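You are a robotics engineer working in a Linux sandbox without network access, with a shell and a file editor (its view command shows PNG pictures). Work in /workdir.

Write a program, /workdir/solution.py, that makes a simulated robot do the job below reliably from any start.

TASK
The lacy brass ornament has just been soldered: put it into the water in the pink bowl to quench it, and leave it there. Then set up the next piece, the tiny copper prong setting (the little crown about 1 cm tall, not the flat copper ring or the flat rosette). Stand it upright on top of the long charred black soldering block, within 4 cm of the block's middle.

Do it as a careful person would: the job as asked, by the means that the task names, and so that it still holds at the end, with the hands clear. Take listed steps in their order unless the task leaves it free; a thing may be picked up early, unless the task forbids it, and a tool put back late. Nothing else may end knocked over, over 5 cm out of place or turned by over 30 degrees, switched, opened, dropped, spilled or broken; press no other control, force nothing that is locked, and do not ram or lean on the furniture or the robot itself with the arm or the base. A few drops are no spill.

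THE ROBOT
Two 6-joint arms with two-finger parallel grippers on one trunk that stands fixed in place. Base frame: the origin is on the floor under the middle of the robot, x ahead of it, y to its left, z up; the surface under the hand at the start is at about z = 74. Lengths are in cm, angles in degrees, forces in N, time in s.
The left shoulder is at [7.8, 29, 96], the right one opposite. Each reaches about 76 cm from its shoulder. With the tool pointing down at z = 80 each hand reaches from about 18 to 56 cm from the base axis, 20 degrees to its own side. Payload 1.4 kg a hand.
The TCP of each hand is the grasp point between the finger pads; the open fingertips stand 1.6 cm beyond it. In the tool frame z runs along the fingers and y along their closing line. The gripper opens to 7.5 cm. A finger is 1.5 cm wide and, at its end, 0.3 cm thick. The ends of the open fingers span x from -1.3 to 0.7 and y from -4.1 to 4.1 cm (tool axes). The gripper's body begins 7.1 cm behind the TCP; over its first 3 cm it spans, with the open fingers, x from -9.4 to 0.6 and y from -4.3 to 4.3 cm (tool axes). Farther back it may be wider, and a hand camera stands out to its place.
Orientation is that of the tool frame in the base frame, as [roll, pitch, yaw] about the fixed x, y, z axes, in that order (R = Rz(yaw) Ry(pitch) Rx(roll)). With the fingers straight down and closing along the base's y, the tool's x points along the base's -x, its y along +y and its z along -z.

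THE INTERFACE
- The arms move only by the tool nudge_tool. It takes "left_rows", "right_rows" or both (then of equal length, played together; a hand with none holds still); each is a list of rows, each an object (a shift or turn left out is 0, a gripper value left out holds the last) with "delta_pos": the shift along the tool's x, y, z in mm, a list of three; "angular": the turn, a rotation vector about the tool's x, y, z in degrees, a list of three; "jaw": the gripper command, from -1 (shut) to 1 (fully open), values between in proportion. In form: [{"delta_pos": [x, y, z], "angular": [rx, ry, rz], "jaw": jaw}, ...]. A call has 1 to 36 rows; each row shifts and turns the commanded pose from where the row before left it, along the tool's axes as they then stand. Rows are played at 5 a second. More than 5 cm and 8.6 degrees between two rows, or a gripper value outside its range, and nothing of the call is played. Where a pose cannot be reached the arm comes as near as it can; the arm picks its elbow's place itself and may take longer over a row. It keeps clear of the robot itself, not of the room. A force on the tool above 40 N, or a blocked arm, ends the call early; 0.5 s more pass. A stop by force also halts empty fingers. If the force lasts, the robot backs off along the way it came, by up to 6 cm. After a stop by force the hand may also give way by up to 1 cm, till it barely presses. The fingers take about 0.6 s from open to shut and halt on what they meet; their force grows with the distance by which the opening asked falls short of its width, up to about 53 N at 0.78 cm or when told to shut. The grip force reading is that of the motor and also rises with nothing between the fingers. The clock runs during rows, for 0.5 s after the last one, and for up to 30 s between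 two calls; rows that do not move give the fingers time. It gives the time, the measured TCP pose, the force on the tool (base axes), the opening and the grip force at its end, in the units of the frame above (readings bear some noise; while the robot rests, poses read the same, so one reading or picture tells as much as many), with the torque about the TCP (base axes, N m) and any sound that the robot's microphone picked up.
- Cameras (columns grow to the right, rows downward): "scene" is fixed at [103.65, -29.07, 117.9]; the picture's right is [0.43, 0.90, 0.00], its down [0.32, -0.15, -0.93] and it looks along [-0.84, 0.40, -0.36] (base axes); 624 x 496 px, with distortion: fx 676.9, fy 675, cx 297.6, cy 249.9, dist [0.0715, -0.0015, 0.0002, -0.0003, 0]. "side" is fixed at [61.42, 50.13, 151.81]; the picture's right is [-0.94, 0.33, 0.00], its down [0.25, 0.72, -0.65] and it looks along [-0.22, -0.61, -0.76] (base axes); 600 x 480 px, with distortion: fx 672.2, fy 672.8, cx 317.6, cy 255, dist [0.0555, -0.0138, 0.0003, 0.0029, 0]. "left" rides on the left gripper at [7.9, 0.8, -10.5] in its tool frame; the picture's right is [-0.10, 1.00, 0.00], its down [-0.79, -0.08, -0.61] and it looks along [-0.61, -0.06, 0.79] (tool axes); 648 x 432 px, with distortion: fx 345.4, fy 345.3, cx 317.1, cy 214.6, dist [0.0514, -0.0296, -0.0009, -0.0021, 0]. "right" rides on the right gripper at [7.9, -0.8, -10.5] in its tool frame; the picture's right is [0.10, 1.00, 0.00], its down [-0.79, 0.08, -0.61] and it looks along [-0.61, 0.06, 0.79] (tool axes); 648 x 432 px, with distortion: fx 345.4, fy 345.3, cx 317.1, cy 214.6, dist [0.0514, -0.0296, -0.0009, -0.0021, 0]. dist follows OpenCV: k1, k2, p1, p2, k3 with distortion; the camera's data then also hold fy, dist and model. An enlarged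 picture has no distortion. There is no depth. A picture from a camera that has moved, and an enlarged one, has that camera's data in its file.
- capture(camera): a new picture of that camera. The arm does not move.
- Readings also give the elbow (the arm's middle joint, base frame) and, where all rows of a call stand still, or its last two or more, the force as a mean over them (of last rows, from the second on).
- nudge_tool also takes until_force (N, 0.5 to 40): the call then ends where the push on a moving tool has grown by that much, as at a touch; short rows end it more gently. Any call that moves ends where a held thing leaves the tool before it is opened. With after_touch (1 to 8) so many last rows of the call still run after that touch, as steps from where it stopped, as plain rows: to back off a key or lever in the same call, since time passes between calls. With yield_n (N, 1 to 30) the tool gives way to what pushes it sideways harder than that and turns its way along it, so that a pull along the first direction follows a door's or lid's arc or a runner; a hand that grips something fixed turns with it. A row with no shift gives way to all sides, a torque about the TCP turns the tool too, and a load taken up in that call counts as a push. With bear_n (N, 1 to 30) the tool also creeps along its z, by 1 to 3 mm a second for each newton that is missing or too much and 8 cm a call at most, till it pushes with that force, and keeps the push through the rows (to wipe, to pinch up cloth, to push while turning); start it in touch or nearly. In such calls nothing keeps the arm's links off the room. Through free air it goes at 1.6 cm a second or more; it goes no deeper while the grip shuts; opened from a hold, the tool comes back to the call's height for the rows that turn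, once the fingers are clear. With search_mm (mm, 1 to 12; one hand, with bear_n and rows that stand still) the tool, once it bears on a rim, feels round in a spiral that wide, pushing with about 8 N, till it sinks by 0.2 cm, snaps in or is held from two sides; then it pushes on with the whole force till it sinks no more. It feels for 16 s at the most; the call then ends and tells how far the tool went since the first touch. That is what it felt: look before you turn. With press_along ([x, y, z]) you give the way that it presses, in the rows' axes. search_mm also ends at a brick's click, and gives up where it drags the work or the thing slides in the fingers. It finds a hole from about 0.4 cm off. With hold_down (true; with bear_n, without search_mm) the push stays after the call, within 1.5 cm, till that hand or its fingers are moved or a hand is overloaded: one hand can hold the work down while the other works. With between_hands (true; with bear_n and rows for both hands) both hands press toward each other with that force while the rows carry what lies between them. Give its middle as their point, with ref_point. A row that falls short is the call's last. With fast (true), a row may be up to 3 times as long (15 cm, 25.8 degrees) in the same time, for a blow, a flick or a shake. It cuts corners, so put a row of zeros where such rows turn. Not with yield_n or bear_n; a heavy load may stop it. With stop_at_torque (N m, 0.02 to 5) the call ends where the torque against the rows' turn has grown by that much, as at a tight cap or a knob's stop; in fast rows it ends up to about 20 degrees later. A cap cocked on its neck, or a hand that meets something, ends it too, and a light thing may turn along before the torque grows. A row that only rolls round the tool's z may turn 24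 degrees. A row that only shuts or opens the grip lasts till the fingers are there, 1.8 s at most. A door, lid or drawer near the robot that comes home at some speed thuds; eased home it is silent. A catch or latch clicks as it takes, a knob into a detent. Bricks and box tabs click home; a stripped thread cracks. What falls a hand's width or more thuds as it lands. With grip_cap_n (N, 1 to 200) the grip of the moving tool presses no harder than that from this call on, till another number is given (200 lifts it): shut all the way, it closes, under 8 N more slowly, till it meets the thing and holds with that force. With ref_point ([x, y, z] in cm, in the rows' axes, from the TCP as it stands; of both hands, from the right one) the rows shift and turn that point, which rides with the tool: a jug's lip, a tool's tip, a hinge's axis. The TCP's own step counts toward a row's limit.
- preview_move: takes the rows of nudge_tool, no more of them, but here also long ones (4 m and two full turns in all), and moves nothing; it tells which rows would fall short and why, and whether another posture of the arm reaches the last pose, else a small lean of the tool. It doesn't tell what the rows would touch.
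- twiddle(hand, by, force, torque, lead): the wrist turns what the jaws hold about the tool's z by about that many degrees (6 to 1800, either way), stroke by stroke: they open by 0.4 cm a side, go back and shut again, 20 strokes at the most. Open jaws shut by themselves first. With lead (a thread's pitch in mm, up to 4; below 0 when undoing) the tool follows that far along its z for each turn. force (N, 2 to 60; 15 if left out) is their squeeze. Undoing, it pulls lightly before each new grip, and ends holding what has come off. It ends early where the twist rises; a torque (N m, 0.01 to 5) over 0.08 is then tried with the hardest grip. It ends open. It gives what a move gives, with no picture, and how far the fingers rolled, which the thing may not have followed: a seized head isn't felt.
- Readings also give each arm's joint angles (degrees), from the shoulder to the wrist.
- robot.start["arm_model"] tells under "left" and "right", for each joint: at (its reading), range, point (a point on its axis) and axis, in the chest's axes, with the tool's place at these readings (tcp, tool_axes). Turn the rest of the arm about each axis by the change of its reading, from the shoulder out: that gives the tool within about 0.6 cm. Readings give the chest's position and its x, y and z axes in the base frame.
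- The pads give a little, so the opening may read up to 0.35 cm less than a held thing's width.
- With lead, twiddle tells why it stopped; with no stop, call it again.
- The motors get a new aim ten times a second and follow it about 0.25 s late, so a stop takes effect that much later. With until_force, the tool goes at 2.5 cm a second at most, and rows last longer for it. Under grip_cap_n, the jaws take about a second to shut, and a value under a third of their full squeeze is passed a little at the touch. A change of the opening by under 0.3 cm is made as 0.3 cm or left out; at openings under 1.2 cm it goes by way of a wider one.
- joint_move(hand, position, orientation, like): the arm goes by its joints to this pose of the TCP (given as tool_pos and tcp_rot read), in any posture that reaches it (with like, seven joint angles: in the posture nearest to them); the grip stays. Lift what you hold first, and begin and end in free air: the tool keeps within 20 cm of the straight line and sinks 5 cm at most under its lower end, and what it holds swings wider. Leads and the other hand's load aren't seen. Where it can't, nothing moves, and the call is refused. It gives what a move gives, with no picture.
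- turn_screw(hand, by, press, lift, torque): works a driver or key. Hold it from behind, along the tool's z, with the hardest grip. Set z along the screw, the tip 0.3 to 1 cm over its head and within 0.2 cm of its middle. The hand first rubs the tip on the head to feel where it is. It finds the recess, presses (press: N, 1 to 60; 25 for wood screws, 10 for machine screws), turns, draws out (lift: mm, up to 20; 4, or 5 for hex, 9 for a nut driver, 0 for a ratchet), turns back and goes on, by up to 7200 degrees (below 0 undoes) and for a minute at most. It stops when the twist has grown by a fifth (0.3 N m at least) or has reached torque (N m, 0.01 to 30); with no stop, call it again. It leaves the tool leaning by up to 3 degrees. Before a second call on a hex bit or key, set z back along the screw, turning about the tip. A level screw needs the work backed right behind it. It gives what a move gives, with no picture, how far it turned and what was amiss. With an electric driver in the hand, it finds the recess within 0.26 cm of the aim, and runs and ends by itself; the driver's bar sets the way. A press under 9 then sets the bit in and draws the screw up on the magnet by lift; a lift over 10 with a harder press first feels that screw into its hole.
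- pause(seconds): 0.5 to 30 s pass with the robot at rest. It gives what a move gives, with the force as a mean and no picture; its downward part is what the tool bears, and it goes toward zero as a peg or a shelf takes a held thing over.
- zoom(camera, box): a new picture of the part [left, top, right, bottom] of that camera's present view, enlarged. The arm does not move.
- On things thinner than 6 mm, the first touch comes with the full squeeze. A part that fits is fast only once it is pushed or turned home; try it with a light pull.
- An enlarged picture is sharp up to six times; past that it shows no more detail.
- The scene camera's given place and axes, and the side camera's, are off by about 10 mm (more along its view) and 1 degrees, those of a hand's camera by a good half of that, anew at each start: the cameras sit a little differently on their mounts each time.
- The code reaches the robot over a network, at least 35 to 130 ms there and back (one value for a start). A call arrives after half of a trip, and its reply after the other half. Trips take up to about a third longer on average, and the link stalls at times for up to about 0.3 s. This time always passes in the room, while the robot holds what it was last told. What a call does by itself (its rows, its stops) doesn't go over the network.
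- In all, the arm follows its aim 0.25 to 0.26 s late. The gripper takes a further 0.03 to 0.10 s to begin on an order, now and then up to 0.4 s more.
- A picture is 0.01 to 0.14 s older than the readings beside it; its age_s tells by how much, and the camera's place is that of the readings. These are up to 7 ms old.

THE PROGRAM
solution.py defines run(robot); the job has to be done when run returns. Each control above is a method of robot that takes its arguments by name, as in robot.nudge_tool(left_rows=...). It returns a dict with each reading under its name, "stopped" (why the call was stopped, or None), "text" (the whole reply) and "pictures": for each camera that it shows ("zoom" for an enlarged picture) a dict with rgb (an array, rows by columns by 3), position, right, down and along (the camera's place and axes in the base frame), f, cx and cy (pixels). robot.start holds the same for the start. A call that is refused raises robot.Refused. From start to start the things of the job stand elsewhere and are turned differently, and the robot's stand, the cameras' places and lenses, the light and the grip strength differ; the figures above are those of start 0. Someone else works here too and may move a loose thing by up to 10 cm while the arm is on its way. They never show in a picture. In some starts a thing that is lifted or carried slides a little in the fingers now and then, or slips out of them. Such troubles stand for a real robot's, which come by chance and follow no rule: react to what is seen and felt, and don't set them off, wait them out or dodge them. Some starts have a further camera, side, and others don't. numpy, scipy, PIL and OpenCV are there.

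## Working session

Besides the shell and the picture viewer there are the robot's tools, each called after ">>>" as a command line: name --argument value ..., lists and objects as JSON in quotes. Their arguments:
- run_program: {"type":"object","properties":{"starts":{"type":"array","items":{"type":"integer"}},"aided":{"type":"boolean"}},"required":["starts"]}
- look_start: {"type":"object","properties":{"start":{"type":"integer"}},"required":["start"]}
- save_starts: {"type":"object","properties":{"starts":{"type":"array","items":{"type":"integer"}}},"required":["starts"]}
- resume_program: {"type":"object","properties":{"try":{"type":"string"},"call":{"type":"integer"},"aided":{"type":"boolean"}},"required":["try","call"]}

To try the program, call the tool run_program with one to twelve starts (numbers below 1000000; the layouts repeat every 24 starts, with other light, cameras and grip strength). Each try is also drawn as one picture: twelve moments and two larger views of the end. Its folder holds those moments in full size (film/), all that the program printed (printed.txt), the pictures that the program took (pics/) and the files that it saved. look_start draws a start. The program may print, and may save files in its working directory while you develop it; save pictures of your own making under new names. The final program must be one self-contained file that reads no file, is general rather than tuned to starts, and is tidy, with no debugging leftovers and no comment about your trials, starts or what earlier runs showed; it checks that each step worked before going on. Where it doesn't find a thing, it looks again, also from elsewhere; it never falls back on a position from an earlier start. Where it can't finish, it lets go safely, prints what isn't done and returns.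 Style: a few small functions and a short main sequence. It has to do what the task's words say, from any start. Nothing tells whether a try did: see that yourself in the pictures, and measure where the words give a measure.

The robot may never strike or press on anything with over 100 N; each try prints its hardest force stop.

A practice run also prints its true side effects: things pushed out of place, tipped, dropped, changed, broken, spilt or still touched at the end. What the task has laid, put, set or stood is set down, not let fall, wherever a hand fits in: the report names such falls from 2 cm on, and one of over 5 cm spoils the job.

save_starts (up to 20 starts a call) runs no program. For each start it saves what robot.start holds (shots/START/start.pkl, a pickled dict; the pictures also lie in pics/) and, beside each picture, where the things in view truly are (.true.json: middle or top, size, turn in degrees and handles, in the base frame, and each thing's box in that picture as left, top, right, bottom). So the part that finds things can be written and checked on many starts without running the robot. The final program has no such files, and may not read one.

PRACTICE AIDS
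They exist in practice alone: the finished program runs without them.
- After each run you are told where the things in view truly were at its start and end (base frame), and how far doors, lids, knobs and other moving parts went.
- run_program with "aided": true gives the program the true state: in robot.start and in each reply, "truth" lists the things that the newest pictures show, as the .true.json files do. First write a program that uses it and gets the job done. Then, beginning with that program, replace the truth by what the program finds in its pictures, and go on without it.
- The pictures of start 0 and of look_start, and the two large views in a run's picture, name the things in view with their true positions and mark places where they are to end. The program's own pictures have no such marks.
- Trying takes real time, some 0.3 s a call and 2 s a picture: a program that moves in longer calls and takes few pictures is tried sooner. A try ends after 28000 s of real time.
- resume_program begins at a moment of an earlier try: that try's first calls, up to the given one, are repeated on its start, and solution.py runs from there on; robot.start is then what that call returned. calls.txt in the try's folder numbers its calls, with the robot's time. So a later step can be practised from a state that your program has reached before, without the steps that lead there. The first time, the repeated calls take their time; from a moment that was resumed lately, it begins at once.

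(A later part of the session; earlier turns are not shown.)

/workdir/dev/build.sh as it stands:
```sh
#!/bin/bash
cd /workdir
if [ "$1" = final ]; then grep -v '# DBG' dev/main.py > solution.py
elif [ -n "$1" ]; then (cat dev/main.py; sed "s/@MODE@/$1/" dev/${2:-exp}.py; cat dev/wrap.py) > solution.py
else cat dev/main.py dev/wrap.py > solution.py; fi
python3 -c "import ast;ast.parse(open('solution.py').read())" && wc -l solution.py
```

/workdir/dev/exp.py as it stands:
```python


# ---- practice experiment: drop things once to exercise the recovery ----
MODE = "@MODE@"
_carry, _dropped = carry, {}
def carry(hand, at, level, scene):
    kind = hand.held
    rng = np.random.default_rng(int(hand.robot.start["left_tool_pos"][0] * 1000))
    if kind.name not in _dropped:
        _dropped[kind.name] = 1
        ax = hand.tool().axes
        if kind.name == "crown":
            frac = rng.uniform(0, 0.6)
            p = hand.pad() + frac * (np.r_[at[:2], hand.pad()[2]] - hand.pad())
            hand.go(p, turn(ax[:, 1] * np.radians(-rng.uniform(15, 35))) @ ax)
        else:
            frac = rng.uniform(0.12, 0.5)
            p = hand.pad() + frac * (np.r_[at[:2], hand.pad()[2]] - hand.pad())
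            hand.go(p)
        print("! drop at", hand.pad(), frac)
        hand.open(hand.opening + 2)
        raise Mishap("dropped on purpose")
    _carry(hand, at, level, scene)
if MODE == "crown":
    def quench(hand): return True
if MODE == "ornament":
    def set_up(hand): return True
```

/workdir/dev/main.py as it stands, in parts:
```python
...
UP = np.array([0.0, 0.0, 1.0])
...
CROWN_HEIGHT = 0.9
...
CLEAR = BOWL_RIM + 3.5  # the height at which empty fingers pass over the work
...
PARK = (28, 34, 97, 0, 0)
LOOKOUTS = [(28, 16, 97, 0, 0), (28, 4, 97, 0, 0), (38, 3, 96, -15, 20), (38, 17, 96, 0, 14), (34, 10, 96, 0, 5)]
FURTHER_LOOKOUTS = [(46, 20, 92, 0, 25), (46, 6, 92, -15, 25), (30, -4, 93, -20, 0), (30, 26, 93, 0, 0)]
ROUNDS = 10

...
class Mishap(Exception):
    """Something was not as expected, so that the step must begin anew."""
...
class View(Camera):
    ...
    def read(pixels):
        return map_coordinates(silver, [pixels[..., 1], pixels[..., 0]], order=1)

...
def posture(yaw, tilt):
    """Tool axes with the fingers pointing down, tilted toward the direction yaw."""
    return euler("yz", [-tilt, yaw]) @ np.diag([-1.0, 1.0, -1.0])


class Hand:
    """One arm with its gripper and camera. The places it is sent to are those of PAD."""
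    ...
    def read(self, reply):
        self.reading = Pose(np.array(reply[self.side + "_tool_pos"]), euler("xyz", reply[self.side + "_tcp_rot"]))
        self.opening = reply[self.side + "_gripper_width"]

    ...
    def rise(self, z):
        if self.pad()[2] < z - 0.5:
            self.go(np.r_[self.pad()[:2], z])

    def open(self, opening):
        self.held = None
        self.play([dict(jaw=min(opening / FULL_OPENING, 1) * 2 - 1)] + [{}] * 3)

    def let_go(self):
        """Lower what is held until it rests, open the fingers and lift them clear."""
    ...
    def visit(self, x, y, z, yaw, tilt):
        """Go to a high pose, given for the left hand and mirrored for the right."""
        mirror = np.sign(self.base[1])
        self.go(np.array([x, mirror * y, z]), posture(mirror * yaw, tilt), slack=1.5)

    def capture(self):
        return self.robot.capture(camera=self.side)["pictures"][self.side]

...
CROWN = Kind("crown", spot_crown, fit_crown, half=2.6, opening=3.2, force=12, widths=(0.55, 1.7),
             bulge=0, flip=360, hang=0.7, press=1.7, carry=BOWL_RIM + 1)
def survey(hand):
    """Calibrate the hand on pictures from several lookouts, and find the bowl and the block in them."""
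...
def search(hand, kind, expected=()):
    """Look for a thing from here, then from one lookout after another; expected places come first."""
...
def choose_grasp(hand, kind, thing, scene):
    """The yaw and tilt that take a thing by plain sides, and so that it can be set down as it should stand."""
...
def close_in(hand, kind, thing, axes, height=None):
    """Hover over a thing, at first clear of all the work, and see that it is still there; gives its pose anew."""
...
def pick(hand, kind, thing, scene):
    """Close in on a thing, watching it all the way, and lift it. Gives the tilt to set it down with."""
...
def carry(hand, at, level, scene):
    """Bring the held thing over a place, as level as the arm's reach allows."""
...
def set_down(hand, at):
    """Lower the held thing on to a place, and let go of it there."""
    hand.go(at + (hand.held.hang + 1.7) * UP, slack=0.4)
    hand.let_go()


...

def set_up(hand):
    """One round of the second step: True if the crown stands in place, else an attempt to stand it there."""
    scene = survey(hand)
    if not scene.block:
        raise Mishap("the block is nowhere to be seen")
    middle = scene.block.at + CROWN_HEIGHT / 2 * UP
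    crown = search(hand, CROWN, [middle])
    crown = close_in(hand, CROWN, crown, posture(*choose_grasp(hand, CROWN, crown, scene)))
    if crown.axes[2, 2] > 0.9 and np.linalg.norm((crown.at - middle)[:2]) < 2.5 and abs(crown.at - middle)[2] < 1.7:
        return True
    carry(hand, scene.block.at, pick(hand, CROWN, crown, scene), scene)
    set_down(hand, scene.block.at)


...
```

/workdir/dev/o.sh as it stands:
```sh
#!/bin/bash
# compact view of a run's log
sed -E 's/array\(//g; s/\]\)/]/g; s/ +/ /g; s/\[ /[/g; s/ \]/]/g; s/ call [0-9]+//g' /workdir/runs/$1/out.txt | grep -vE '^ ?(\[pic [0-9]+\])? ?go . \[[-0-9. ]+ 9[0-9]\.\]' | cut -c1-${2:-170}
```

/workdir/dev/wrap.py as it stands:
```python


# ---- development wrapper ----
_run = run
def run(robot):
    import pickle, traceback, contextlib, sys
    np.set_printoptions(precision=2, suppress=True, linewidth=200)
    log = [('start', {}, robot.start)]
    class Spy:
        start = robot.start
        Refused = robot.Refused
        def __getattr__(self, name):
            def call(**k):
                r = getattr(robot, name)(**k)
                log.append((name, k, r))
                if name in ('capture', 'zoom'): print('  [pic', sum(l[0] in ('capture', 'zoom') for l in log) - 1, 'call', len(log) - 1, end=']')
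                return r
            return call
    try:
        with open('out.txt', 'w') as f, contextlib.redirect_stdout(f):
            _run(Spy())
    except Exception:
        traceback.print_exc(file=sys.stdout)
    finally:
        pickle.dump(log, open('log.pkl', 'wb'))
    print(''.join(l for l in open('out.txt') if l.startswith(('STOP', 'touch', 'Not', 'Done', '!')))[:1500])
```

View /workdir/dev/a.png

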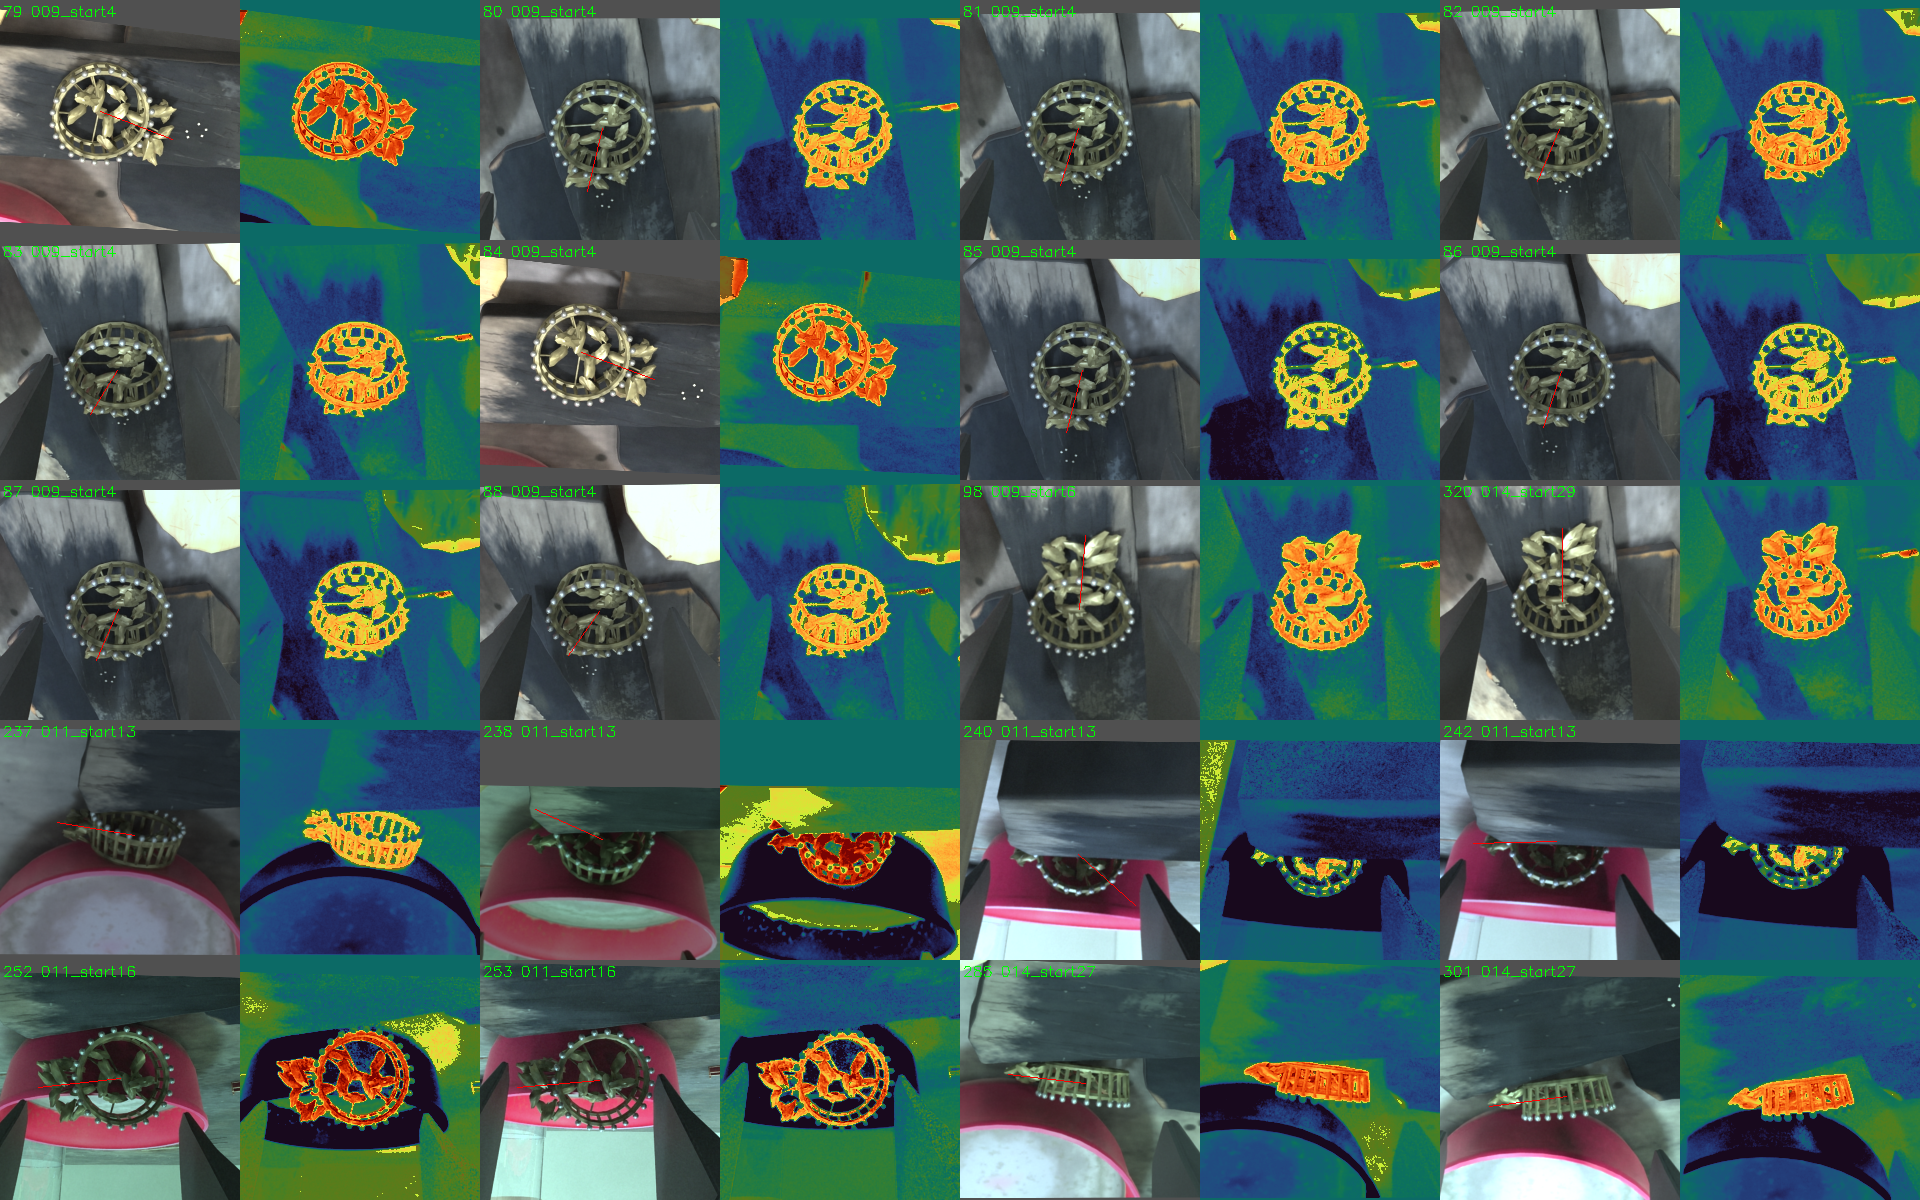

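```bash
cd /workdir/dev; python3 - <<'E'
s=open('main.py').read()
a=s.index("def set_up(hand)")
new='''def on_middle(crown, block):
    offset = crown.at - block.at - CROWN_HEIGHT / 2 * UP
    return np.linalg.norm(offset[:2]) < 2.3 and abs(offset[2]) < 1.7


def set_up(hand):
    """One round of the second step: True if the crown stands in place, else an attempt to stand it there."""
    scene = survey(hand)
    if not scene.block:
        raise Mishap("the block is nowhere to be seen")
    crown = search(hand, CROWN, [scene.block.at + CROWN_HEIGHT / 2 * UP])
    crown = close_in(hand, CROWN, crown, posture(*choose_grasp(hand, CROWN, crown, scene)))
    if crown.axes[2, 2] > 0.9 and on_middle(crown, scene.block):
        hand.visit(*LOOKOUTS[-1])
        return on_middle(search(hand, CROWN, [crown.at]), scene.block)
    carry(hand, scene.block.at, pick(hand, CROWN, crown, scene), scene)
    set_down(hand, scene.block.at)


def persist(hand, step):
    """Repeat a step until it is seen to be done; gives what stood in the way if it never is."""
    trouble = "it did not stay in place"
    for _ in range(ROUNDS):
        try:
            if step(hand):
                return None
        except (Mishap, hand.robot.Refused) as mishap:
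            trouble = mishap
            print("!", mishap)  # DBG
            with contextlib.suppress(Mishap, hand.robot.Refused):
                hand.let_go()
    return trouble


def run(robot):
    left, right = Hand(robot, "left"), Hand(robot, "right")
    left.park()
    trouble = persist(right, quench)
    right.park()
    if trouble:
        print(f"Not done: the ornament is not quenched ({trouble}), so the crown is not set up either.")
        return
    trouble = persist(left, set_up)
    if trouble:
        left.park()
        print(f"Not done: the ornament is quenched, but the crown is not set up ({trouble}).")
        return
    print("Done: the ornament lies in the water and the crown stands on the block.")
'''
s=s[:a]+new
s=s.replace('''    def capture(self):
''','''    def park(self):
        with contextlib.suppress(Mishap, self.robot.Refused):
            self.rise(CLEAR)
            self.visit(*PARK)

    def capture(self):
''')
open('main.py','w').write(s)
E
./build.sh
```

```text
857 solution.py
```

>>> run_program --starts '[27,30]'

```text
start 27: the program ran to its end; ended at 207 s after 181 calls; force stops 0; side effects: none; picture: runs/015_start27/film.png
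truly, at the start (base frame, cm): brass filigree ornament middle [40.4, -4.1, 78.2], turned -90.0 degrees; pink quench bowl middle [54.0, -8.0, 76.8], turned -90.0 degrees; copper prong setting middle [55.0, 9.9, 74.4], turned 176.0 degrees; charred soldering block middle [38.6, 6.8, 76.1], turned -90.0 degrees; round wooden block middle [35.3, -12.5, 78.1], turned -90.0 degrees; flux brush middle [28.7, -6.4, 76.8], turned -91.0 degrees; flux dish middle [28.9, -8.6, 75.5], turned -90.0 degrees; copper halo ring middle [28.5, -17.8, 74.1], turned -90.0 degrees; steel binding wire middle [34.0, -21.0, 74.0], turned -90.0 degrees; sooted clay tile middle [33.9, 7.4, 74.4], turned -90.0 degrees; chain nose pliers handle middle [28.4, -26.7, 74.5], turned to 0.0 degrees (shut 0.0, open 35.0); jump ring middle [36.5, -25.2, 74.0], turned -90.0 degrees; chain nose pliers middle [31.2, -26.6, 74.5], turned -90.0 degrees; broken black tile middle [43.7, 9.8, 74.4], turned -90.0 degrees; bent copper strip middle [34.6, -29.9, 74.0], turned -90.0 degrees; tiny copper rosette middle [48.5, -18.1, 74.1], turned -90.0 degrees
truly, at the end (base frame, cm): brass filigree ornament middle [53.8, -8.5, 75.3], turned -136.0 degrees; pink quench bowl middle [54.0, -8.0, 76.8], turned -90.0 degrees; copper prong setting middle [38.7, 6.3, 77.8], turned 145.0 degrees; charred soldering block middle [38.6, 6.8, 76.1], turned -90.0 degrees; solder chip middle [40.2, 1.5, 77.4], turned 21.0 degrees; sooted clay tile middle [33.9, 7.4, 74.4], turned -90.0 degrees; solder chip middle [40.0, 1.0, 77.4], turned 58.0 degrees; solder chip middle [40.6, 1.4, 77.4], turned -90.0 degrees; solder chip middle [40.5, 0.5, 77.4], turned -16.0 degrees; solder chip middle [40.8, 0.7, 77.4], turned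 -53.0 degrees; chain nose pliers middle [31.2, -26.6, 74.5], turned -90.0 degrees; broken black tile middle [43.7, 9.8, 74.4], turned -90.0 degrees; chain nose pliers handle middle [28.4, -26.7, 74.5], turned to 0.0 degrees (shut 0.0, open 35.0); bent copper strip middle [34.6, -29.9, 74.0], turned -90.0 degrees; fine copper wire middle [34.2, -38.3, 74.0], turned -90.0 degrees; bright copper wire middle [36.2, -36.4, 74.2], turned -90.0 degrees
truly, parts that move: chain nose pliers handle turns from 0 (shut) to 35 (open) degrees: 0 at the start, 0 to 0 on the way, 0 at the end; blue lined tool drawer slides from 0 (shut) to 330 (open) mm: 0 at the start, 0 to 0 on the way, 0 at the end
STOP stopped in row 4 (right hand): the held thing left the tool; the commanded pose is now the measured one
! the ornament slipped out of the fingers
Done: the ornament lies in the water and the crown stands on the block.

start 30: the program ran to its end; ended at 172 s after 161 calls; force stops 0; side effects: none; picture: runs/015_start30/film.png
truly, at the start (base frame, cm): brass filigree ornament middle [40.4, -4.0, 78.2], turned -90.0 degrees; pink quench bowl middle [54.0, -8.0, 76.8], turned -90.0 degrees; copper prong setting middle [52.1, 16.2, 74.4], turned 144.0 degrees; charred soldering block middle [38.6, 6.8, 76.1], turned -90.0 degrees; rusty chasing punch middle [34.4, -44.2, 74.6], turned -90.0 degrees; sooted clay tile middle [33.9, 7.4, 74.4], turned -90.0 degrees; brass shanked ball burr middle [32.9, -48.7, 74.2], turned -90.0 degrees; fine copper wire middle [34.9, -44.2, 74.0], turned -90.0 degrees; fine copper wire middle [35.1, -43.9, 74.0], turned -90.0 degrees; fine copper wire middle [34.2, -38.3, 74.0], turned -90.0 degrees; small plastic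 disc middle [31.0, -55.9, 74.2], turned -90.0 degrees; bright copper wire middle [36.2, -36.4, 74.2], turned -90.0 degrees; thick copper wire middle [37.2, -36.9, 74.1], turned -90.0 degrees; clay crucible middle [40.5, -38.2, 75.4], turned -98.0 degrees; red wire coil middle [41.0, -49.1, 75.9], turned -90.0 degrees; broken black tile middle [43.7, 9.8, 74.4], turned -90.0 degrees
truly, at the end (base frame, cm): brass filigree ornament middle [53.5, -8.5, 75.3], turned -148.0 degrees; pink quench bowl middle [54.0, -8.0, 76.8], turned -90.0 degrees; copper prong setting middle [38.8, 6.4, 77.8], turned 140.0 degrees; charred soldering block middle [38.6, 6.8, 76.1], turned -90.0 degrees; solder chip middle [40.2, 1.5, 77.4], turned 21.0 degrees; solder chip middle [40.0, 1.0, 77.4], turned 58.0 degrees; solder chip middle [40.6, 1.4, 77.4], turned -90.0 degrees; sooted clay tile middle [33.9, 7.4, 74.4], turned -90.0 degrees; solder chip middle [40.5, 0.5, 77.4], turned -16.0 degrees; solder chip middle [40.8, 0.7, 77.4], turned -53.0 degrees; chain nose pliers middle [31.2, -26.6, 74.5], turned -90.0 degrees; chain nose pliers handle middle [28.4, -26.7, 74.5], turned to 0.0 degrees (shut 0.0, open 35.0); broken black tile middle [43.7, 9.8, 74.4], turned -90.0 degrees; bent copper strip middle [34.7, -29.9, 74.0], turned -90.0 degrees; fine copper wire middle [34.2, -38.3, 74.0], turned -90.0 degrees; bright copper wire middle [36.2, -36.4, 74.2], turned -90.0 degrees
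truly, parts that move: chain nose pliers handle turns from 0 (shut) to 35 (open) degrees: 0 at the start, 0 to 0 on the way, 0 at the end; blue lined tool drawer slides from 0 (shut) to 330 (open) mm: 0 at the start, 0 to 0 on the way, 0 at the end
Done: the ornament lies in the water and the crown stands on the block.
```

```bash
cd /workdir; dev/o.sh 015_start27 | grep -E "seen orn|^!|STOP|grip|choose" | cut -c1-160 | head -24; dev/o.sh 015_start30 | grep -E "seen crown|^!|grip" | cut -c1-150
```

```text
 seen ornament guess [40.5 -3.12 77.4] ([39.99, -2.5 , 78.47], [6.2 , 8.07, -18.06], -96, [0.01, -0.01, 1.])
 choose [1.02 84. 10.] 3.3 crowding 0.0
 seen ornament guess [39.99 -2.5 78.47] ([40.37, -2.13, 78.62], [0.36, 0.61, -5.79], -94, [-0.01, -0.02, 1.])
 seen ornament guess [40.37 -2.13 78.62] ([40.3 , -2.09, 78.51], [0.09, 0.07, -3.83], -94, [-0.01, -0.01, 1.])
 seen ornament guess [40.3 -2.09 78.51] ([40.34, -2.17, 78.49], [-0.05, -0.07, -2.24], -93, [-0.01, -0.01, 1.])
 seen ornament guess [40.34 -2.17 78.49] ([40.37, -2.24, 78.47], [-0.06, -0.06, -0.31], -94, [-0.01, -0.02, 1.])
 grip 4.77
 [pic 11] choose [6.07 25.87 15.] 6.1 crowding 0.0
STOP stopped in row 4 (right hand): the held thing left the tool; the commanded pose is now the measured one
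! the ornament slipped out of the fingers
 seen ornament guess [42.12 -2.62 77.4] ([41.99, -1.75, 78.33], [8.49, 8.74, -18.31], -103, [0.01, -0.01, 1.])
 choose [6.18 64. 10.] 8.6 crowding 0.03
 seen ornament guess [41.99 -1.75 78.33] ([42.28, -1.43, 78.66], [0.25, 0.64, -5.99], -102, [-0.01, -0.01, 1.])
 seen ornament guess [42.28 -1.43 78.66] ([42.17, -1.46, 78.51], [-0.3 , 0.01, -4.04], -102, [-0.01, -0.01, 1.])
 seen ornament guess [42.17 -1.46 78.51] ([42.14, -1.42, 78.45], [-0.29, 0.05, -2.04], -102, [-0.02, -0.01, 1.])
 seen ornament guess [42.14 -1.42 78.45] ([42.13, -1.44, 78.47], [-0.16, 0.12, -0.08], -102, [-0.01, -0.01, 1.])
 grip 4.8
 [pic 23] choose [5.9 25.71 15.] 5.9 crowding 0.0
 choose [2.63 356. 15.] 3.6 crowding 0.0
 choose [2.26 356. 15.] 3.2 crowding 0.0
 grip 1.08
 [pic 45] choose [0. -37.2 15.] 0.0 crowding 0.0
 choose [0.12 324. 10.] 0.2 crowding 0.0
 grip 4.77
 seen crown guess [38.44 6.09 77.84] None
 seen crown guess [51.62 15.75 74.45] ([52.18, 15.73, 74.13], [18.53, 5.38, -22.01], 54, [0., 0., 1.])
 seen crown guess [52.18 15.73 74.13] ([52.09, 16.08, 74.49], [0.63, 0.31, -7.86], 54, [0., 0., 1.])
 seen crown guess [52.09 16.08 74.49] ([52.05, 16.2 , 74.67], [0.47, 0.39, -7.66], 54, [0., 0., 1.])
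 seen crown guess [52.05 16.2 74.67] ([52.03, 16.18, 74.57], [-0.17, 0.15, -4.23], 54, [0., 0., 1.])
 seen crown guess [52.03 16.18 74.57] ([52.08, 16.05, 74.4], [0.24, -0.19, -1.98], 54, [0., 0., 1.])
 seen crown guess [52.08 16.05 74.4] ([52.02, 15.97, 74.41], [-0.48, 0.01, -0.18], 54, [0., 0., 1.])
 seen crown guess [52.02 15.97 74.41] ([52. , 15.86, 74.44], [0.14, -0.1 , -0.2], 54, [0., 0., 1.])
 grip 1.06
 seen crown guess [38.61 6.07 77.84] ([38.63, 6. , 77.92], [5.08, -4.24, -18.27], 50, [0., 0., 1.])
 seen crown guess [38.63 6. 77.92] ([38.7 , 5.88, 77.94], [0.13, -0.32, -6.87], 50, [0., 0., 1.])
 seen crown guess [38.7 5.88 77.94] ([38.88, 6.13, 77.91], [4.89, -3.8 , -18.21], 50, [0., 0., 1.])
```

```bash
cd /workdir; sed -i 's/frac = rng.uniform(0.12, 0.5)/frac = rng.uniform(0.25, 0.5)/' dev/exp.py; sed -i 's/^ROUNDS = 10/ROUNDS = 10/' dev/main.py; cat >> dev/exp.py <<'E'
ROUNDS = 5
E
dev/build.sh ornament
```

```text
885 solution.py
```

>>> run_program --starts '[13,27,10,16,12,2]' --aided true

```text
start 13: the program ran to its end; ended at 115 s after 103 calls; force stops 0; side effects: none; picture: runs/016_start13/film.png
truly, at the start (base frame, cm): brass filigree ornament middle [35.4, -4.1, 78.2], turned -90.0 degrees; pink quench bowl middle [49.0, -8.0, 76.8], turned -90.0 degrees; copper prong setting middle [51.0, 10.5, 74.4], turned 176.0 degrees; charred soldering block middle [33.6, 6.8, 76.1], turned -90.0 degrees; round wooden block middle [30.3, -12.5, 78.1], turned -90.0 degrees; sooted clay tile middle [28.9, 7.4, 74.4], turned -90.0 degrees; broken black tile middle [38.7, 9.8, 74.4], turned -90.0 degrees; flux brush middle [23.7, -6.4, 76.8], turned -91.0 degrees; flux dish middle [23.9, -8.6, 75.5], turned -90.0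 degrees; steel binding wire middle [29.0, -21.0, 74.0], turned -90.0 degrees; copper halo ring middle [23.5, -17.8, 74.1], turned -90.0 degrees; jump ring middle [31.5, -25.2, 74.0], turned -90.0 degrees; chain nose pliers handle middle [23.4, -26.7, 74.5], turned to 0.0 degrees (shut 0.0, open 35.0); chain nose pliers middle [26.2, -26.6, 74.5], turned -90.0 degrees; tiny copper rosette middle [43.5, -18.1, 74.1], turned -90.0 degrees; bent wire snippet middle [33.9, -27.7, 74.0], turned -90.0 degrees
truly, at the end (base frame, cm): brass filigree ornament middle [49.8, -8.3, 75.3], turned -116.0 degrees; pink quench bowl middle [49.2, -8.2, 76.8], turned -91.0 degrees; copper prong setting middle [51.0, 10.5, 74.4], turned 176.0 degrees; charred soldering block middle [33.6, 6.8, 76.1], turned -90.0 degrees; bright copper wire middle [31.2, -36.4, 74.2], turned -90.0 degrees; clay crucible middle [35.5, -38.2, 75.4], turned -98.0 degrees; brass square middle [31.6, -34.4, 74.0], turned -90.0 degrees; chain nose pliers middle [26.2, -26.6, 74.5], turned -90.0 degrees; thick copper wire middle [32.2, -36.9, 74.1], turned -90.0 degrees; bent copper strip middle [29.6, -29.9, 74.0], turned -90.0 degrees; fine copper wire middle [29.2, -38.3, 74.0], turned -90.0 degrees; bright copper wire middle [34.1, -33.9, 74.1], turned -90.0 degrees; chain nose pliers handle middle [23.4, -26.7, 74.5], turned to 0.0 degrees (shut 0.0, open 35.0); rusty chasing punch middle [29.4, -44.2, 74.6], turned -90.0 degrees; jump ring middle [31.5, -25.2, 74.0], turned -90.0 degrees; fine copper wire middle [30.1, -43.9, 74.0], turned -90.0 degrees
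truly, parts that move: chain nose pliers handle turns from 0 (shut) to 35 (open) degrees: 0 at the start, 0 to 0 on the way, 0 at the end; blue lined tool drawer slides from 0 (shut) to 330 (open) mm: 0 at the start, 0 to 0 on the way, 0 at the end
! drop at [41.82 -5.72 82.96] 0.4904058084993061
! dropped on purpose
Done: the ornament lies in the water and the crown stands on the block.

start 27: the program ran to its end; ended at 312 s after 300 calls; force stops 0; side effects: quench bowl was pushed out of place; picture: runs/016_start27/film.png
truly, at the start (base frame, cm): brass filigree ornament middle [40.4, -4.1, 78.2], turned -90.0 degrees; pink quench bowl middle [54.0, -8.0, 76.8], turned -90.0 degrees; copper prong setting middle [55.0, 9.9, 74.4], turned 176.0 degrees; charred soldering block middle [38.6, 6.8, 76.1], turned -90.0 degrees; round wooden block middle [35.3, -12.5, 78.1], turned -90.0 degrees; flux brush middle [28.7, -6.4, 76.8], turned -91.0 degrees; flux dish middle [28.9, -8.6, 75.5], turned -90.0 degrees; copper halo ring middle [28.5, -17.8, 74.1], turned -90.0 degrees; steel binding wire middle [34.0, -21.0, 74.0], turned -90.0 degrees; sooted clay tile middle [33.9, 7.4, 74.4], turned -90.0 degrees; chain nose pliers handle middle [28.4, -26.7, 74.5], turned to 0.0 degrees (shut 0.0, open 35.0); jump ring middle [36.5, -25.2, 74.0], turned -90.0 degrees; chain nose pliers middle [31.2, -26.6, 74.5], turned -90.0 degrees; broken black tile middle [43.7, 9.8, 74.4], turned -90.0 degrees; bent copper strip middle [34.6, -29.9, 74.0], turned -90.0 degrees; tiny copper rosette middle [48.5, -18.1, 74.1], turned -90.0 degrees
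truly, at the end (base frame, cm): brass filigree ornament middle [61.8, -9.9, 75.3], turned -71.0 degrees; pink quench bowl middle [60.6, -10.1, 76.8], turned -79.0 degrees; copper prong setting middle [55.0, 9.9, 74.4], turned 176.0 degrees; charred soldering block middle [38.8, 5.7, 76.1], turned -89.0 degrees; chain nose pliers middle [31.2, -26.6, 74.5], turned -90.0 degrees; chain nose pliers handle middle [28.4, -26.7, 74.5], turned to 0.0 degrees (shut 0.0, open 35.0); bent copper strip middle [34.6, -29.9, 74.0], turned -90.0 degrees; fine copper wire middle [34.2, -38.3, 74.0], turned -90.0 degrees; bright copper wire middle [36.2, -36.4, 74.2], turned -90.0 degrees; brass square middle [36.6, -34.4, 74.0], turned -90.0 degrees; thick copper wire middle [37.2, -36.9, 74.1], turned -90.0 degrees; clay crucible middle [40.5, -38.2, 75.4], turned -98.0 degrees; bright copper wire middle [39.1, -33.9, 74.1], turned -90.0 degrees; rusty chasing punch middle [34.4, -44.2, 74.6], turned -90.0 degrees; jump ring middle [36.5, -25.2, 74.0], turned -90.0 degrees; fine copper wire middle [35.1, -43.9, 74.0], turned -90.0 degrees
truly, parts that move: chain nose pliers handle turns from 0 (shut) to 35 (open) degrees: 0 at the start, 0 to 0 on the way, 0 at the end; blue lined tool drawer slides from 0 (shut) to 330 (open) mm: 0 at the start, 0 to 0 on the way, 0 at the end
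! drop at [44.7  -3.7  82.98] 0.33642141880573845
! dropped on purpose
! the fingers missed the ornament
! the fingers do not get to the ornament
Done: the ornament lies in the water and the crown stands on the block.

start 10: the program ran to its end; ended at 124 s after 105 calls; force stops 0; side effects: none; picture: runs/016_start10/film.png
truly, at the start (base frame, cm): brass filigree ornament middle [35.4, -4.0, 78.2], turned -90.0 degrees; pink quench bowl middle [49.0, -8.0, 76.8], turned -90.0 degrees; copper prong setting middle [59.0, 14.9, 74.4], turned -22.0 degrees; charred soldering block middle [33.6, 6.8, 76.1], turned -90.0 degrees; flux brush middle [23.7, -6.4, 76.8], turned -91.0 degrees; sooted clay tile middle [28.9, 7.4, 74.4], turned -90.0 degrees; round wooden block middle [30.3, -12.5, 78.1], turned -90.0 degrees; broken black tile middle [38.7, 9.8, 74.4], turned -90.0 degrees; flux dish middle [23.9, -8.6, 75.5], turned -90.0 degrees; copper halo ring middle [23.5, -17.8, 74.1], turned -90.0 degrees; steel binding wire middle [29.1, -21.0, 74.0], turned -90.0 degrees; jump ring middle [31.5, -25.2, 74.0], turned -90.0 degrees; chain nose pliers handle middle [23.4, -26.7, 74.5], turned to 0.0 degrees (shut 0.0, open 35.0); chain nose pliers middle [26.2, -26.6, 74.5], turned -90.0 degrees; tiny copper rosette middle [43.5, -18.1, 74.1], turned -90.0 degrees; bent copper strip middle [29.7, -29.9, 74.0], turned -90.0 degrees
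truly, at the end (base frame, cm): brass filigree ornament middle [48.4, -8.6, 75.3], turned -125.0 degrees; pink quench bowl middle [49.1, -8.3, 76.8], turned -91.0 degrees; copper prong setting middle [59.0, 14.9, 74.4], turned -22.0 degrees; charred soldering block middle [33.6, 6.8, 76.1], turned -90.0 degrees; bright copper wire middle [31.2, -36.4, 74.2], turned -90.0 degrees; clay crucible middle [35.5, -38.2, 75.4], turned -98.0 degrees; brass square middle [31.6, -34.4, 74.0], turned -90.0 degrees; chain nose pliers middle [26.2, -26.6, 74.5], turned -90.0 degrees; thick copper wire middle [32.2, -36.9, 74.1], turned -90.0 degrees; fine copper wire middle [29.2, -38.3, 74.0], turned -90.0 degrees; bent copper strip middle [29.7, -29.9, 74.0], turned -90.0 degrees; bright copper wire middle [34.1, -33.9, 74.1], turned -90.0 degrees; chain nose pliers handle middle [23.4, -26.7, 74.5], turned to 0.0 degrees (shut 0.0, open 35.0); rusty chasing punch middle [29.4, -44.2, 74.6], turned -90.0 degrees; jump ring middle [31.5, -25.2, 74.0], turned -90.0 degrees; fine copper wire middle [30.1, -43.9, 74.0], turned -90.0 degrees
truly, parts that move: chain nose pliers handle turns from 0 (shut) to 35 (open) degrees: 0 at the start, 0 to 0 on the way, 0 at the end; blue lined tool drawer slides from 0 (shut) to 330 (open) mm: 0 at the start, 0 to 0 on the way, 0 at the end
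! drop at [40.05 -5.21 82.87] 0.35614815315817416
! dropped on purpose
Done: the ornament lies in the water and the crown stands on the block.

start 16: the program ran to its end; ended at 141 s after 117 calls; force stops 0; side effects: none; picture: runs/016_start16/film.png
truly, at the start (base frame, cm): brass filigree ornament middle [40.4, -4.1, 78.2], turned -90.0 degrees; pink quench bowl middle [54.0, -8.0, 76.8], turned -90.0 degrees; copper prong setting middle [58.9, 3.9, 74.4], turned -163.0 degrees; charred soldering block middle [38.6, 6.8, 76.1], turned -90.0 degrees; round wooden block middle [35.3, -12.5, 78.1], turned -90.0 degrees; flux brush middle [28.7, -6.4, 76.8], turned -91.0 degrees; flux dish middle [28.9, -8.6, 75.5], turned -90.0 degrees; copper halo ring middle [28.5, -17.8, 74.1], turned -90.0 degrees; steel binding wire middle [34.0, -21.0, 74.0], turned -90.0 degrees; chain nose pliers handle middle [28.4, -26.7, 74.5], turned to 0.0 degrees (shut 0.0, open 35.0); jump ring middle [36.5, -25.2, 74.0], turned -90.0 degrees; chain nose pliers middle [31.2, -26.6, 74.5], turned -90.0 degrees; sooted clay tile middle [33.9, 7.4, 74.4], turned -90.0 degrees; bent copper strip middle [34.6, -29.9, 74.0], turned -90.0 degrees; tiny copper rosette middle [48.5, -18.1, 74.1], turned -90.0 degrees; fine copper wire middle [49.7, -23.0, 74.0], turned -90.0 degrees
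truly, at the end (base frame, cm): brass filigree ornament middle [55.1, -8.6, 75.3], turned -59.0 degrees; pink quench bowl middle [54.2, -8.3, 76.8], turned -90.0 degrees; copper prong setting middle [58.9, 3.9, 74.4], turned -163.0 degrees; charred soldering block middle [38.6, 6.8, 76.1], turned -90.0 degrees; chain nose pliers middle [31.2, -26.6, 74.5], turned -90.0 degrees; chain nose pliers handle middle [28.4, -26.7, 74.5], turned to 0.0 degrees (shut 0.0, open 35.0); bent copper strip middle [34.6, -29.9, 74.0], turned -90.0 degrees; fine copper wire middle [34.2, -38.3, 74.0], turned -90.0 degrees; bright copper wire middle [36.2, -36.4, 74.2], turned -90.0 degrees; brass square middle [36.6, -34.4, 74.0], turned -90.0 degrees; thick copper wire middle [37.2, -36.9, 74.1], turned -90.0 degrees; clay crucible middle [40.5, -38.2, 75.4], turned -98.0 degrees; bright copper wire middle [39.1, -33.9, 74.1], turned -90.0 degrees; rusty chasing punch middle [34.4, -44.2, 74.6], turned -90.0 degrees; jump ring middle [36.5, -25.2, 74.0], turned -90.0 degrees; fine copper wire middle [35.1, -43.9, 74.0], turned -90.0 degrees
truly, parts that move: chain nose pliers handle turns from 0 (shut) to 35 (open) degrees: 0 at the start, 0 to 0 on the way, 0 at the end; blue lined tool drawer slides from 0 (shut) to 330 (open) mm: 0 at the start, 0 to 0 on the way, 0 at the end
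! drop at [47.26 -5.28 82.8 ] 0.49687640762145624
! dropped on purpose
Done: the ornament lies in the water and the crown stands on the block.

start 12: the program ran to its end; ended at 121 s after 102 calls; force stops 0; side effects: none; picture: runs/016_start12/film.png
truly, at the start (base frame, cm): brass filigree ornament middle [40.4, -9.1, 78.2], turned -90.0 degrees; pink quench bowl middle [54.0, -13.0, 76.8], turned -90.0 degrees; copper prong setting middle [51.2, 10.3, 74.4], turned 0.0 degrees; charred soldering block middle [38.6, 1.8, 76.1], turned -90.0 degrees; flux brush middle [28.7, -11.4, 76.8], turned -91.0 degrees; round wooden block middle [35.3, -17.5, 78.1], turned -90.0 degrees; flux dish middle [28.9, -13.6, 75.5], turned -90.0 degrees; sooted clay tile middle [33.9, 2.4, 74.4], turned -90.0 degrees; copper halo ring middle [28.5, -22.8, 74.1], turned -90.0 degrees; steel binding wire middle [34.0, -26.0, 74.0], turned -90.0 degrees; broken black tile middle [43.7, 4.8, 74.4], turned -90.0 degrees; jump ring middle [36.5, -30.2, 74.0], turned -90.0 degrees; chain nose pliers handle middle [28.4, -31.7, 74.5], turned to 0.0 degrees (shut 0.0, open 35.0); chain nose pliers middle [31.2, -31.6, 74.5], turned -90.0 degrees; tiny copper rosette middle [48.5, -23.1, 74.1], turned -90.0 degrees; bent wire snippet middle [38.9, -32.7, 74.0], turned -90.0 degrees
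truly, at the end (base frame, cm): brass filigree ornament middle [55.5, -12.5, 75.3], turned -53.0 degrees; pink quench bowl middle [54.0, -13.0, 76.8], turned -90.0 degrees; copper prong setting middle [51.2, 10.3, 74.4], turned 0.0 degrees; charred soldering block middle [38.6, 1.8, 76.1], turned -90.0 degrees; chain nose pliers handle middle [28.4, -31.7, 74.5], turned to 0.0 degrees (shut 0.0, open 35.0); chain nose pliers middle [31.2, -31.6, 74.5], turned -90.0 degrees; bent copper strip middle [34.6, -34.9, 74.0], turned -90.0 degrees; jump ring middle [36.5, -30.2, 74.0], turned -90.0 degrees; brass square middle [36.6, -39.4, 74.0], turned -90.0 degrees; bright copper wire middle [36.2, -41.4, 74.2], turned -90.0 degrees; steel binding wire middle [34.0, -26.0, 74.0], turned -90.0 degrees; copper halo ring middle [28.5, -22.8, 74.1], turned -90.0 degrees; fine copper wire middle [34.2, -43.3, 74.0], turned -90.0 degrees; thick copper wire middle [37.2, -41.9, 74.1], turned -90.0 degrees; bright copper wire middle [39.1, -38.9, 74.1], turned -90.0 degrees; round wooden block middle [35.3, -17.5, 78.1], turned -90.0 degrees
truly, parts that move: chain nose pliers handle turns from 0 (shut) to 35 (open) degrees: 0 at the start, 0 to 0 on the way, 0 at the end; blue lined tool drawer slides from 0 (shut) to 330 (open) mm: 0 at the start, 0 to 0 on the way, 0 at the end
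! drop at [46.42 -9.87 83.02] 0.4598246268287902
! dropped on purpose
STOP stopped in row 1 (right hand): the held thing left the tool; the commanded pose is now the measured one
Done: the ornament lies in the water and the crown stands on the block.

start 2: the program ran to its end; ended at 195 s after 169 calls; force stops 0; side effects: none; picture: runs/016_start2/film.png
truly, at the start (base frame, cm): brass filigree ornament middle [45.4, -4.1, 78.2], turned -90.0 degrees; pink quench bowl middle [59.0, -8.0, 76.8], turned -90.0 degrees; copper prong setting middle [57.3, 8.9, 74.4], turned -136.0 degrees; charred soldering block middle [43.6, 6.8, 76.1], turned -90.0 degrees; flux brush middle [33.7, -6.4, 76.8], turned -91.0 degrees; round wooden block middle [40.3, -12.5, 78.1], turned -90.0 degrees; flux dish middle [33.9, -8.6, 75.5], turned -90.0 degrees; copper halo ring middle [33.5, -17.8, 74.1], turned -90.0 degrees; sooted clay tile middle [38.9, 7.4, 74.4], turned -90.0 degrees; steel binding wire middle [39.0, -21.0, 74.0], turned -90.0 degrees; chain nose pliers handle middle [33.4, -26.7, 74.5], turned to 0.0 degrees (shut 0.0, open 35.0); chain nose pliers middle [36.2, -26.6, 74.5], turned -90.0 degrees; jump ring middle [41.5, -25.2, 74.0], turned -90.0 degrees; broken black tile middle [48.7, 9.8, 74.4], turned -90.0 degrees; bent copper strip middle [39.6, -29.9, 74.0], turned -90.0 degrees; tiny copper rosette middle [53.5, -18.1, 74.1], turned -90.0 degrees
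truly, at the end (base frame, cm): brass filigree ornament middle [60.5, -7.8, 75.3], turned -36.0 degrees; pink quench bowl middle [60.2, -8.1, 76.8], turned -89.0 degrees; copper prong setting middle [57.3, 8.9, 74.4], turned -136.0 degrees; charred soldering block middle [45.4, 6.6, 76.1], turned -102.0 degrees; chain nose pliers handle middle [33.4, -26.7, 74.5], turned to 0.0 degrees (shut 0.0, open 35.0); chain nose pliers middle [36.2, -26.6, 74.5], turned -90.0 degrees; bent copper strip middle [39.6, -29.9, 74.0], turned -90.0 degrees; fine copper wire middle [39.2, -38.3, 74.0], turned -90.0 degrees; bright copper wire middle [41.2, -36.4, 74.2], turned -90.0 degrees; brass square middle [41.6, -34.4, 74.0], turned -90.0 degrees; thick copper wire middle [42.2, -36.9, 74.1], turned -90.0 degrees; rusty chasing punch middle [39.4, -44.2, 74.6], turned -90.0 degrees; bright copper wire middle [44.1, -33.9, 74.1], turned -90.0 degrees; jump ring middle [41.5, -25.2, 74.0], turned -90.0 degrees; fine copper wire middle [40.1, -43.9, 74.0], turned -90.0 degrees; fine copper wire middle [39.9, -44.2, 74.0], turned -90.0 degrees
truly, parts that move: chain nose pliers handle turns from 0 (shut) to 35 (open) degrees: 0 at the start, 0 to 0 on the way, 0 at the end; blue lined tool drawer slides from 0 (shut) to 330 (open) mm: 0 at the start, 0 to 0 on the way, 0 at the end
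! drop at [49.41 -3.26 83.03] 0.3635751240543832
! dropped on purpose
STOP stopped in row 3 (right hand): the held thing left the tool; the commanded pose is now the measured one
! the ornament slipped out of the fingers
Done: the ornament lies in the water and the crown stands on the block.
```

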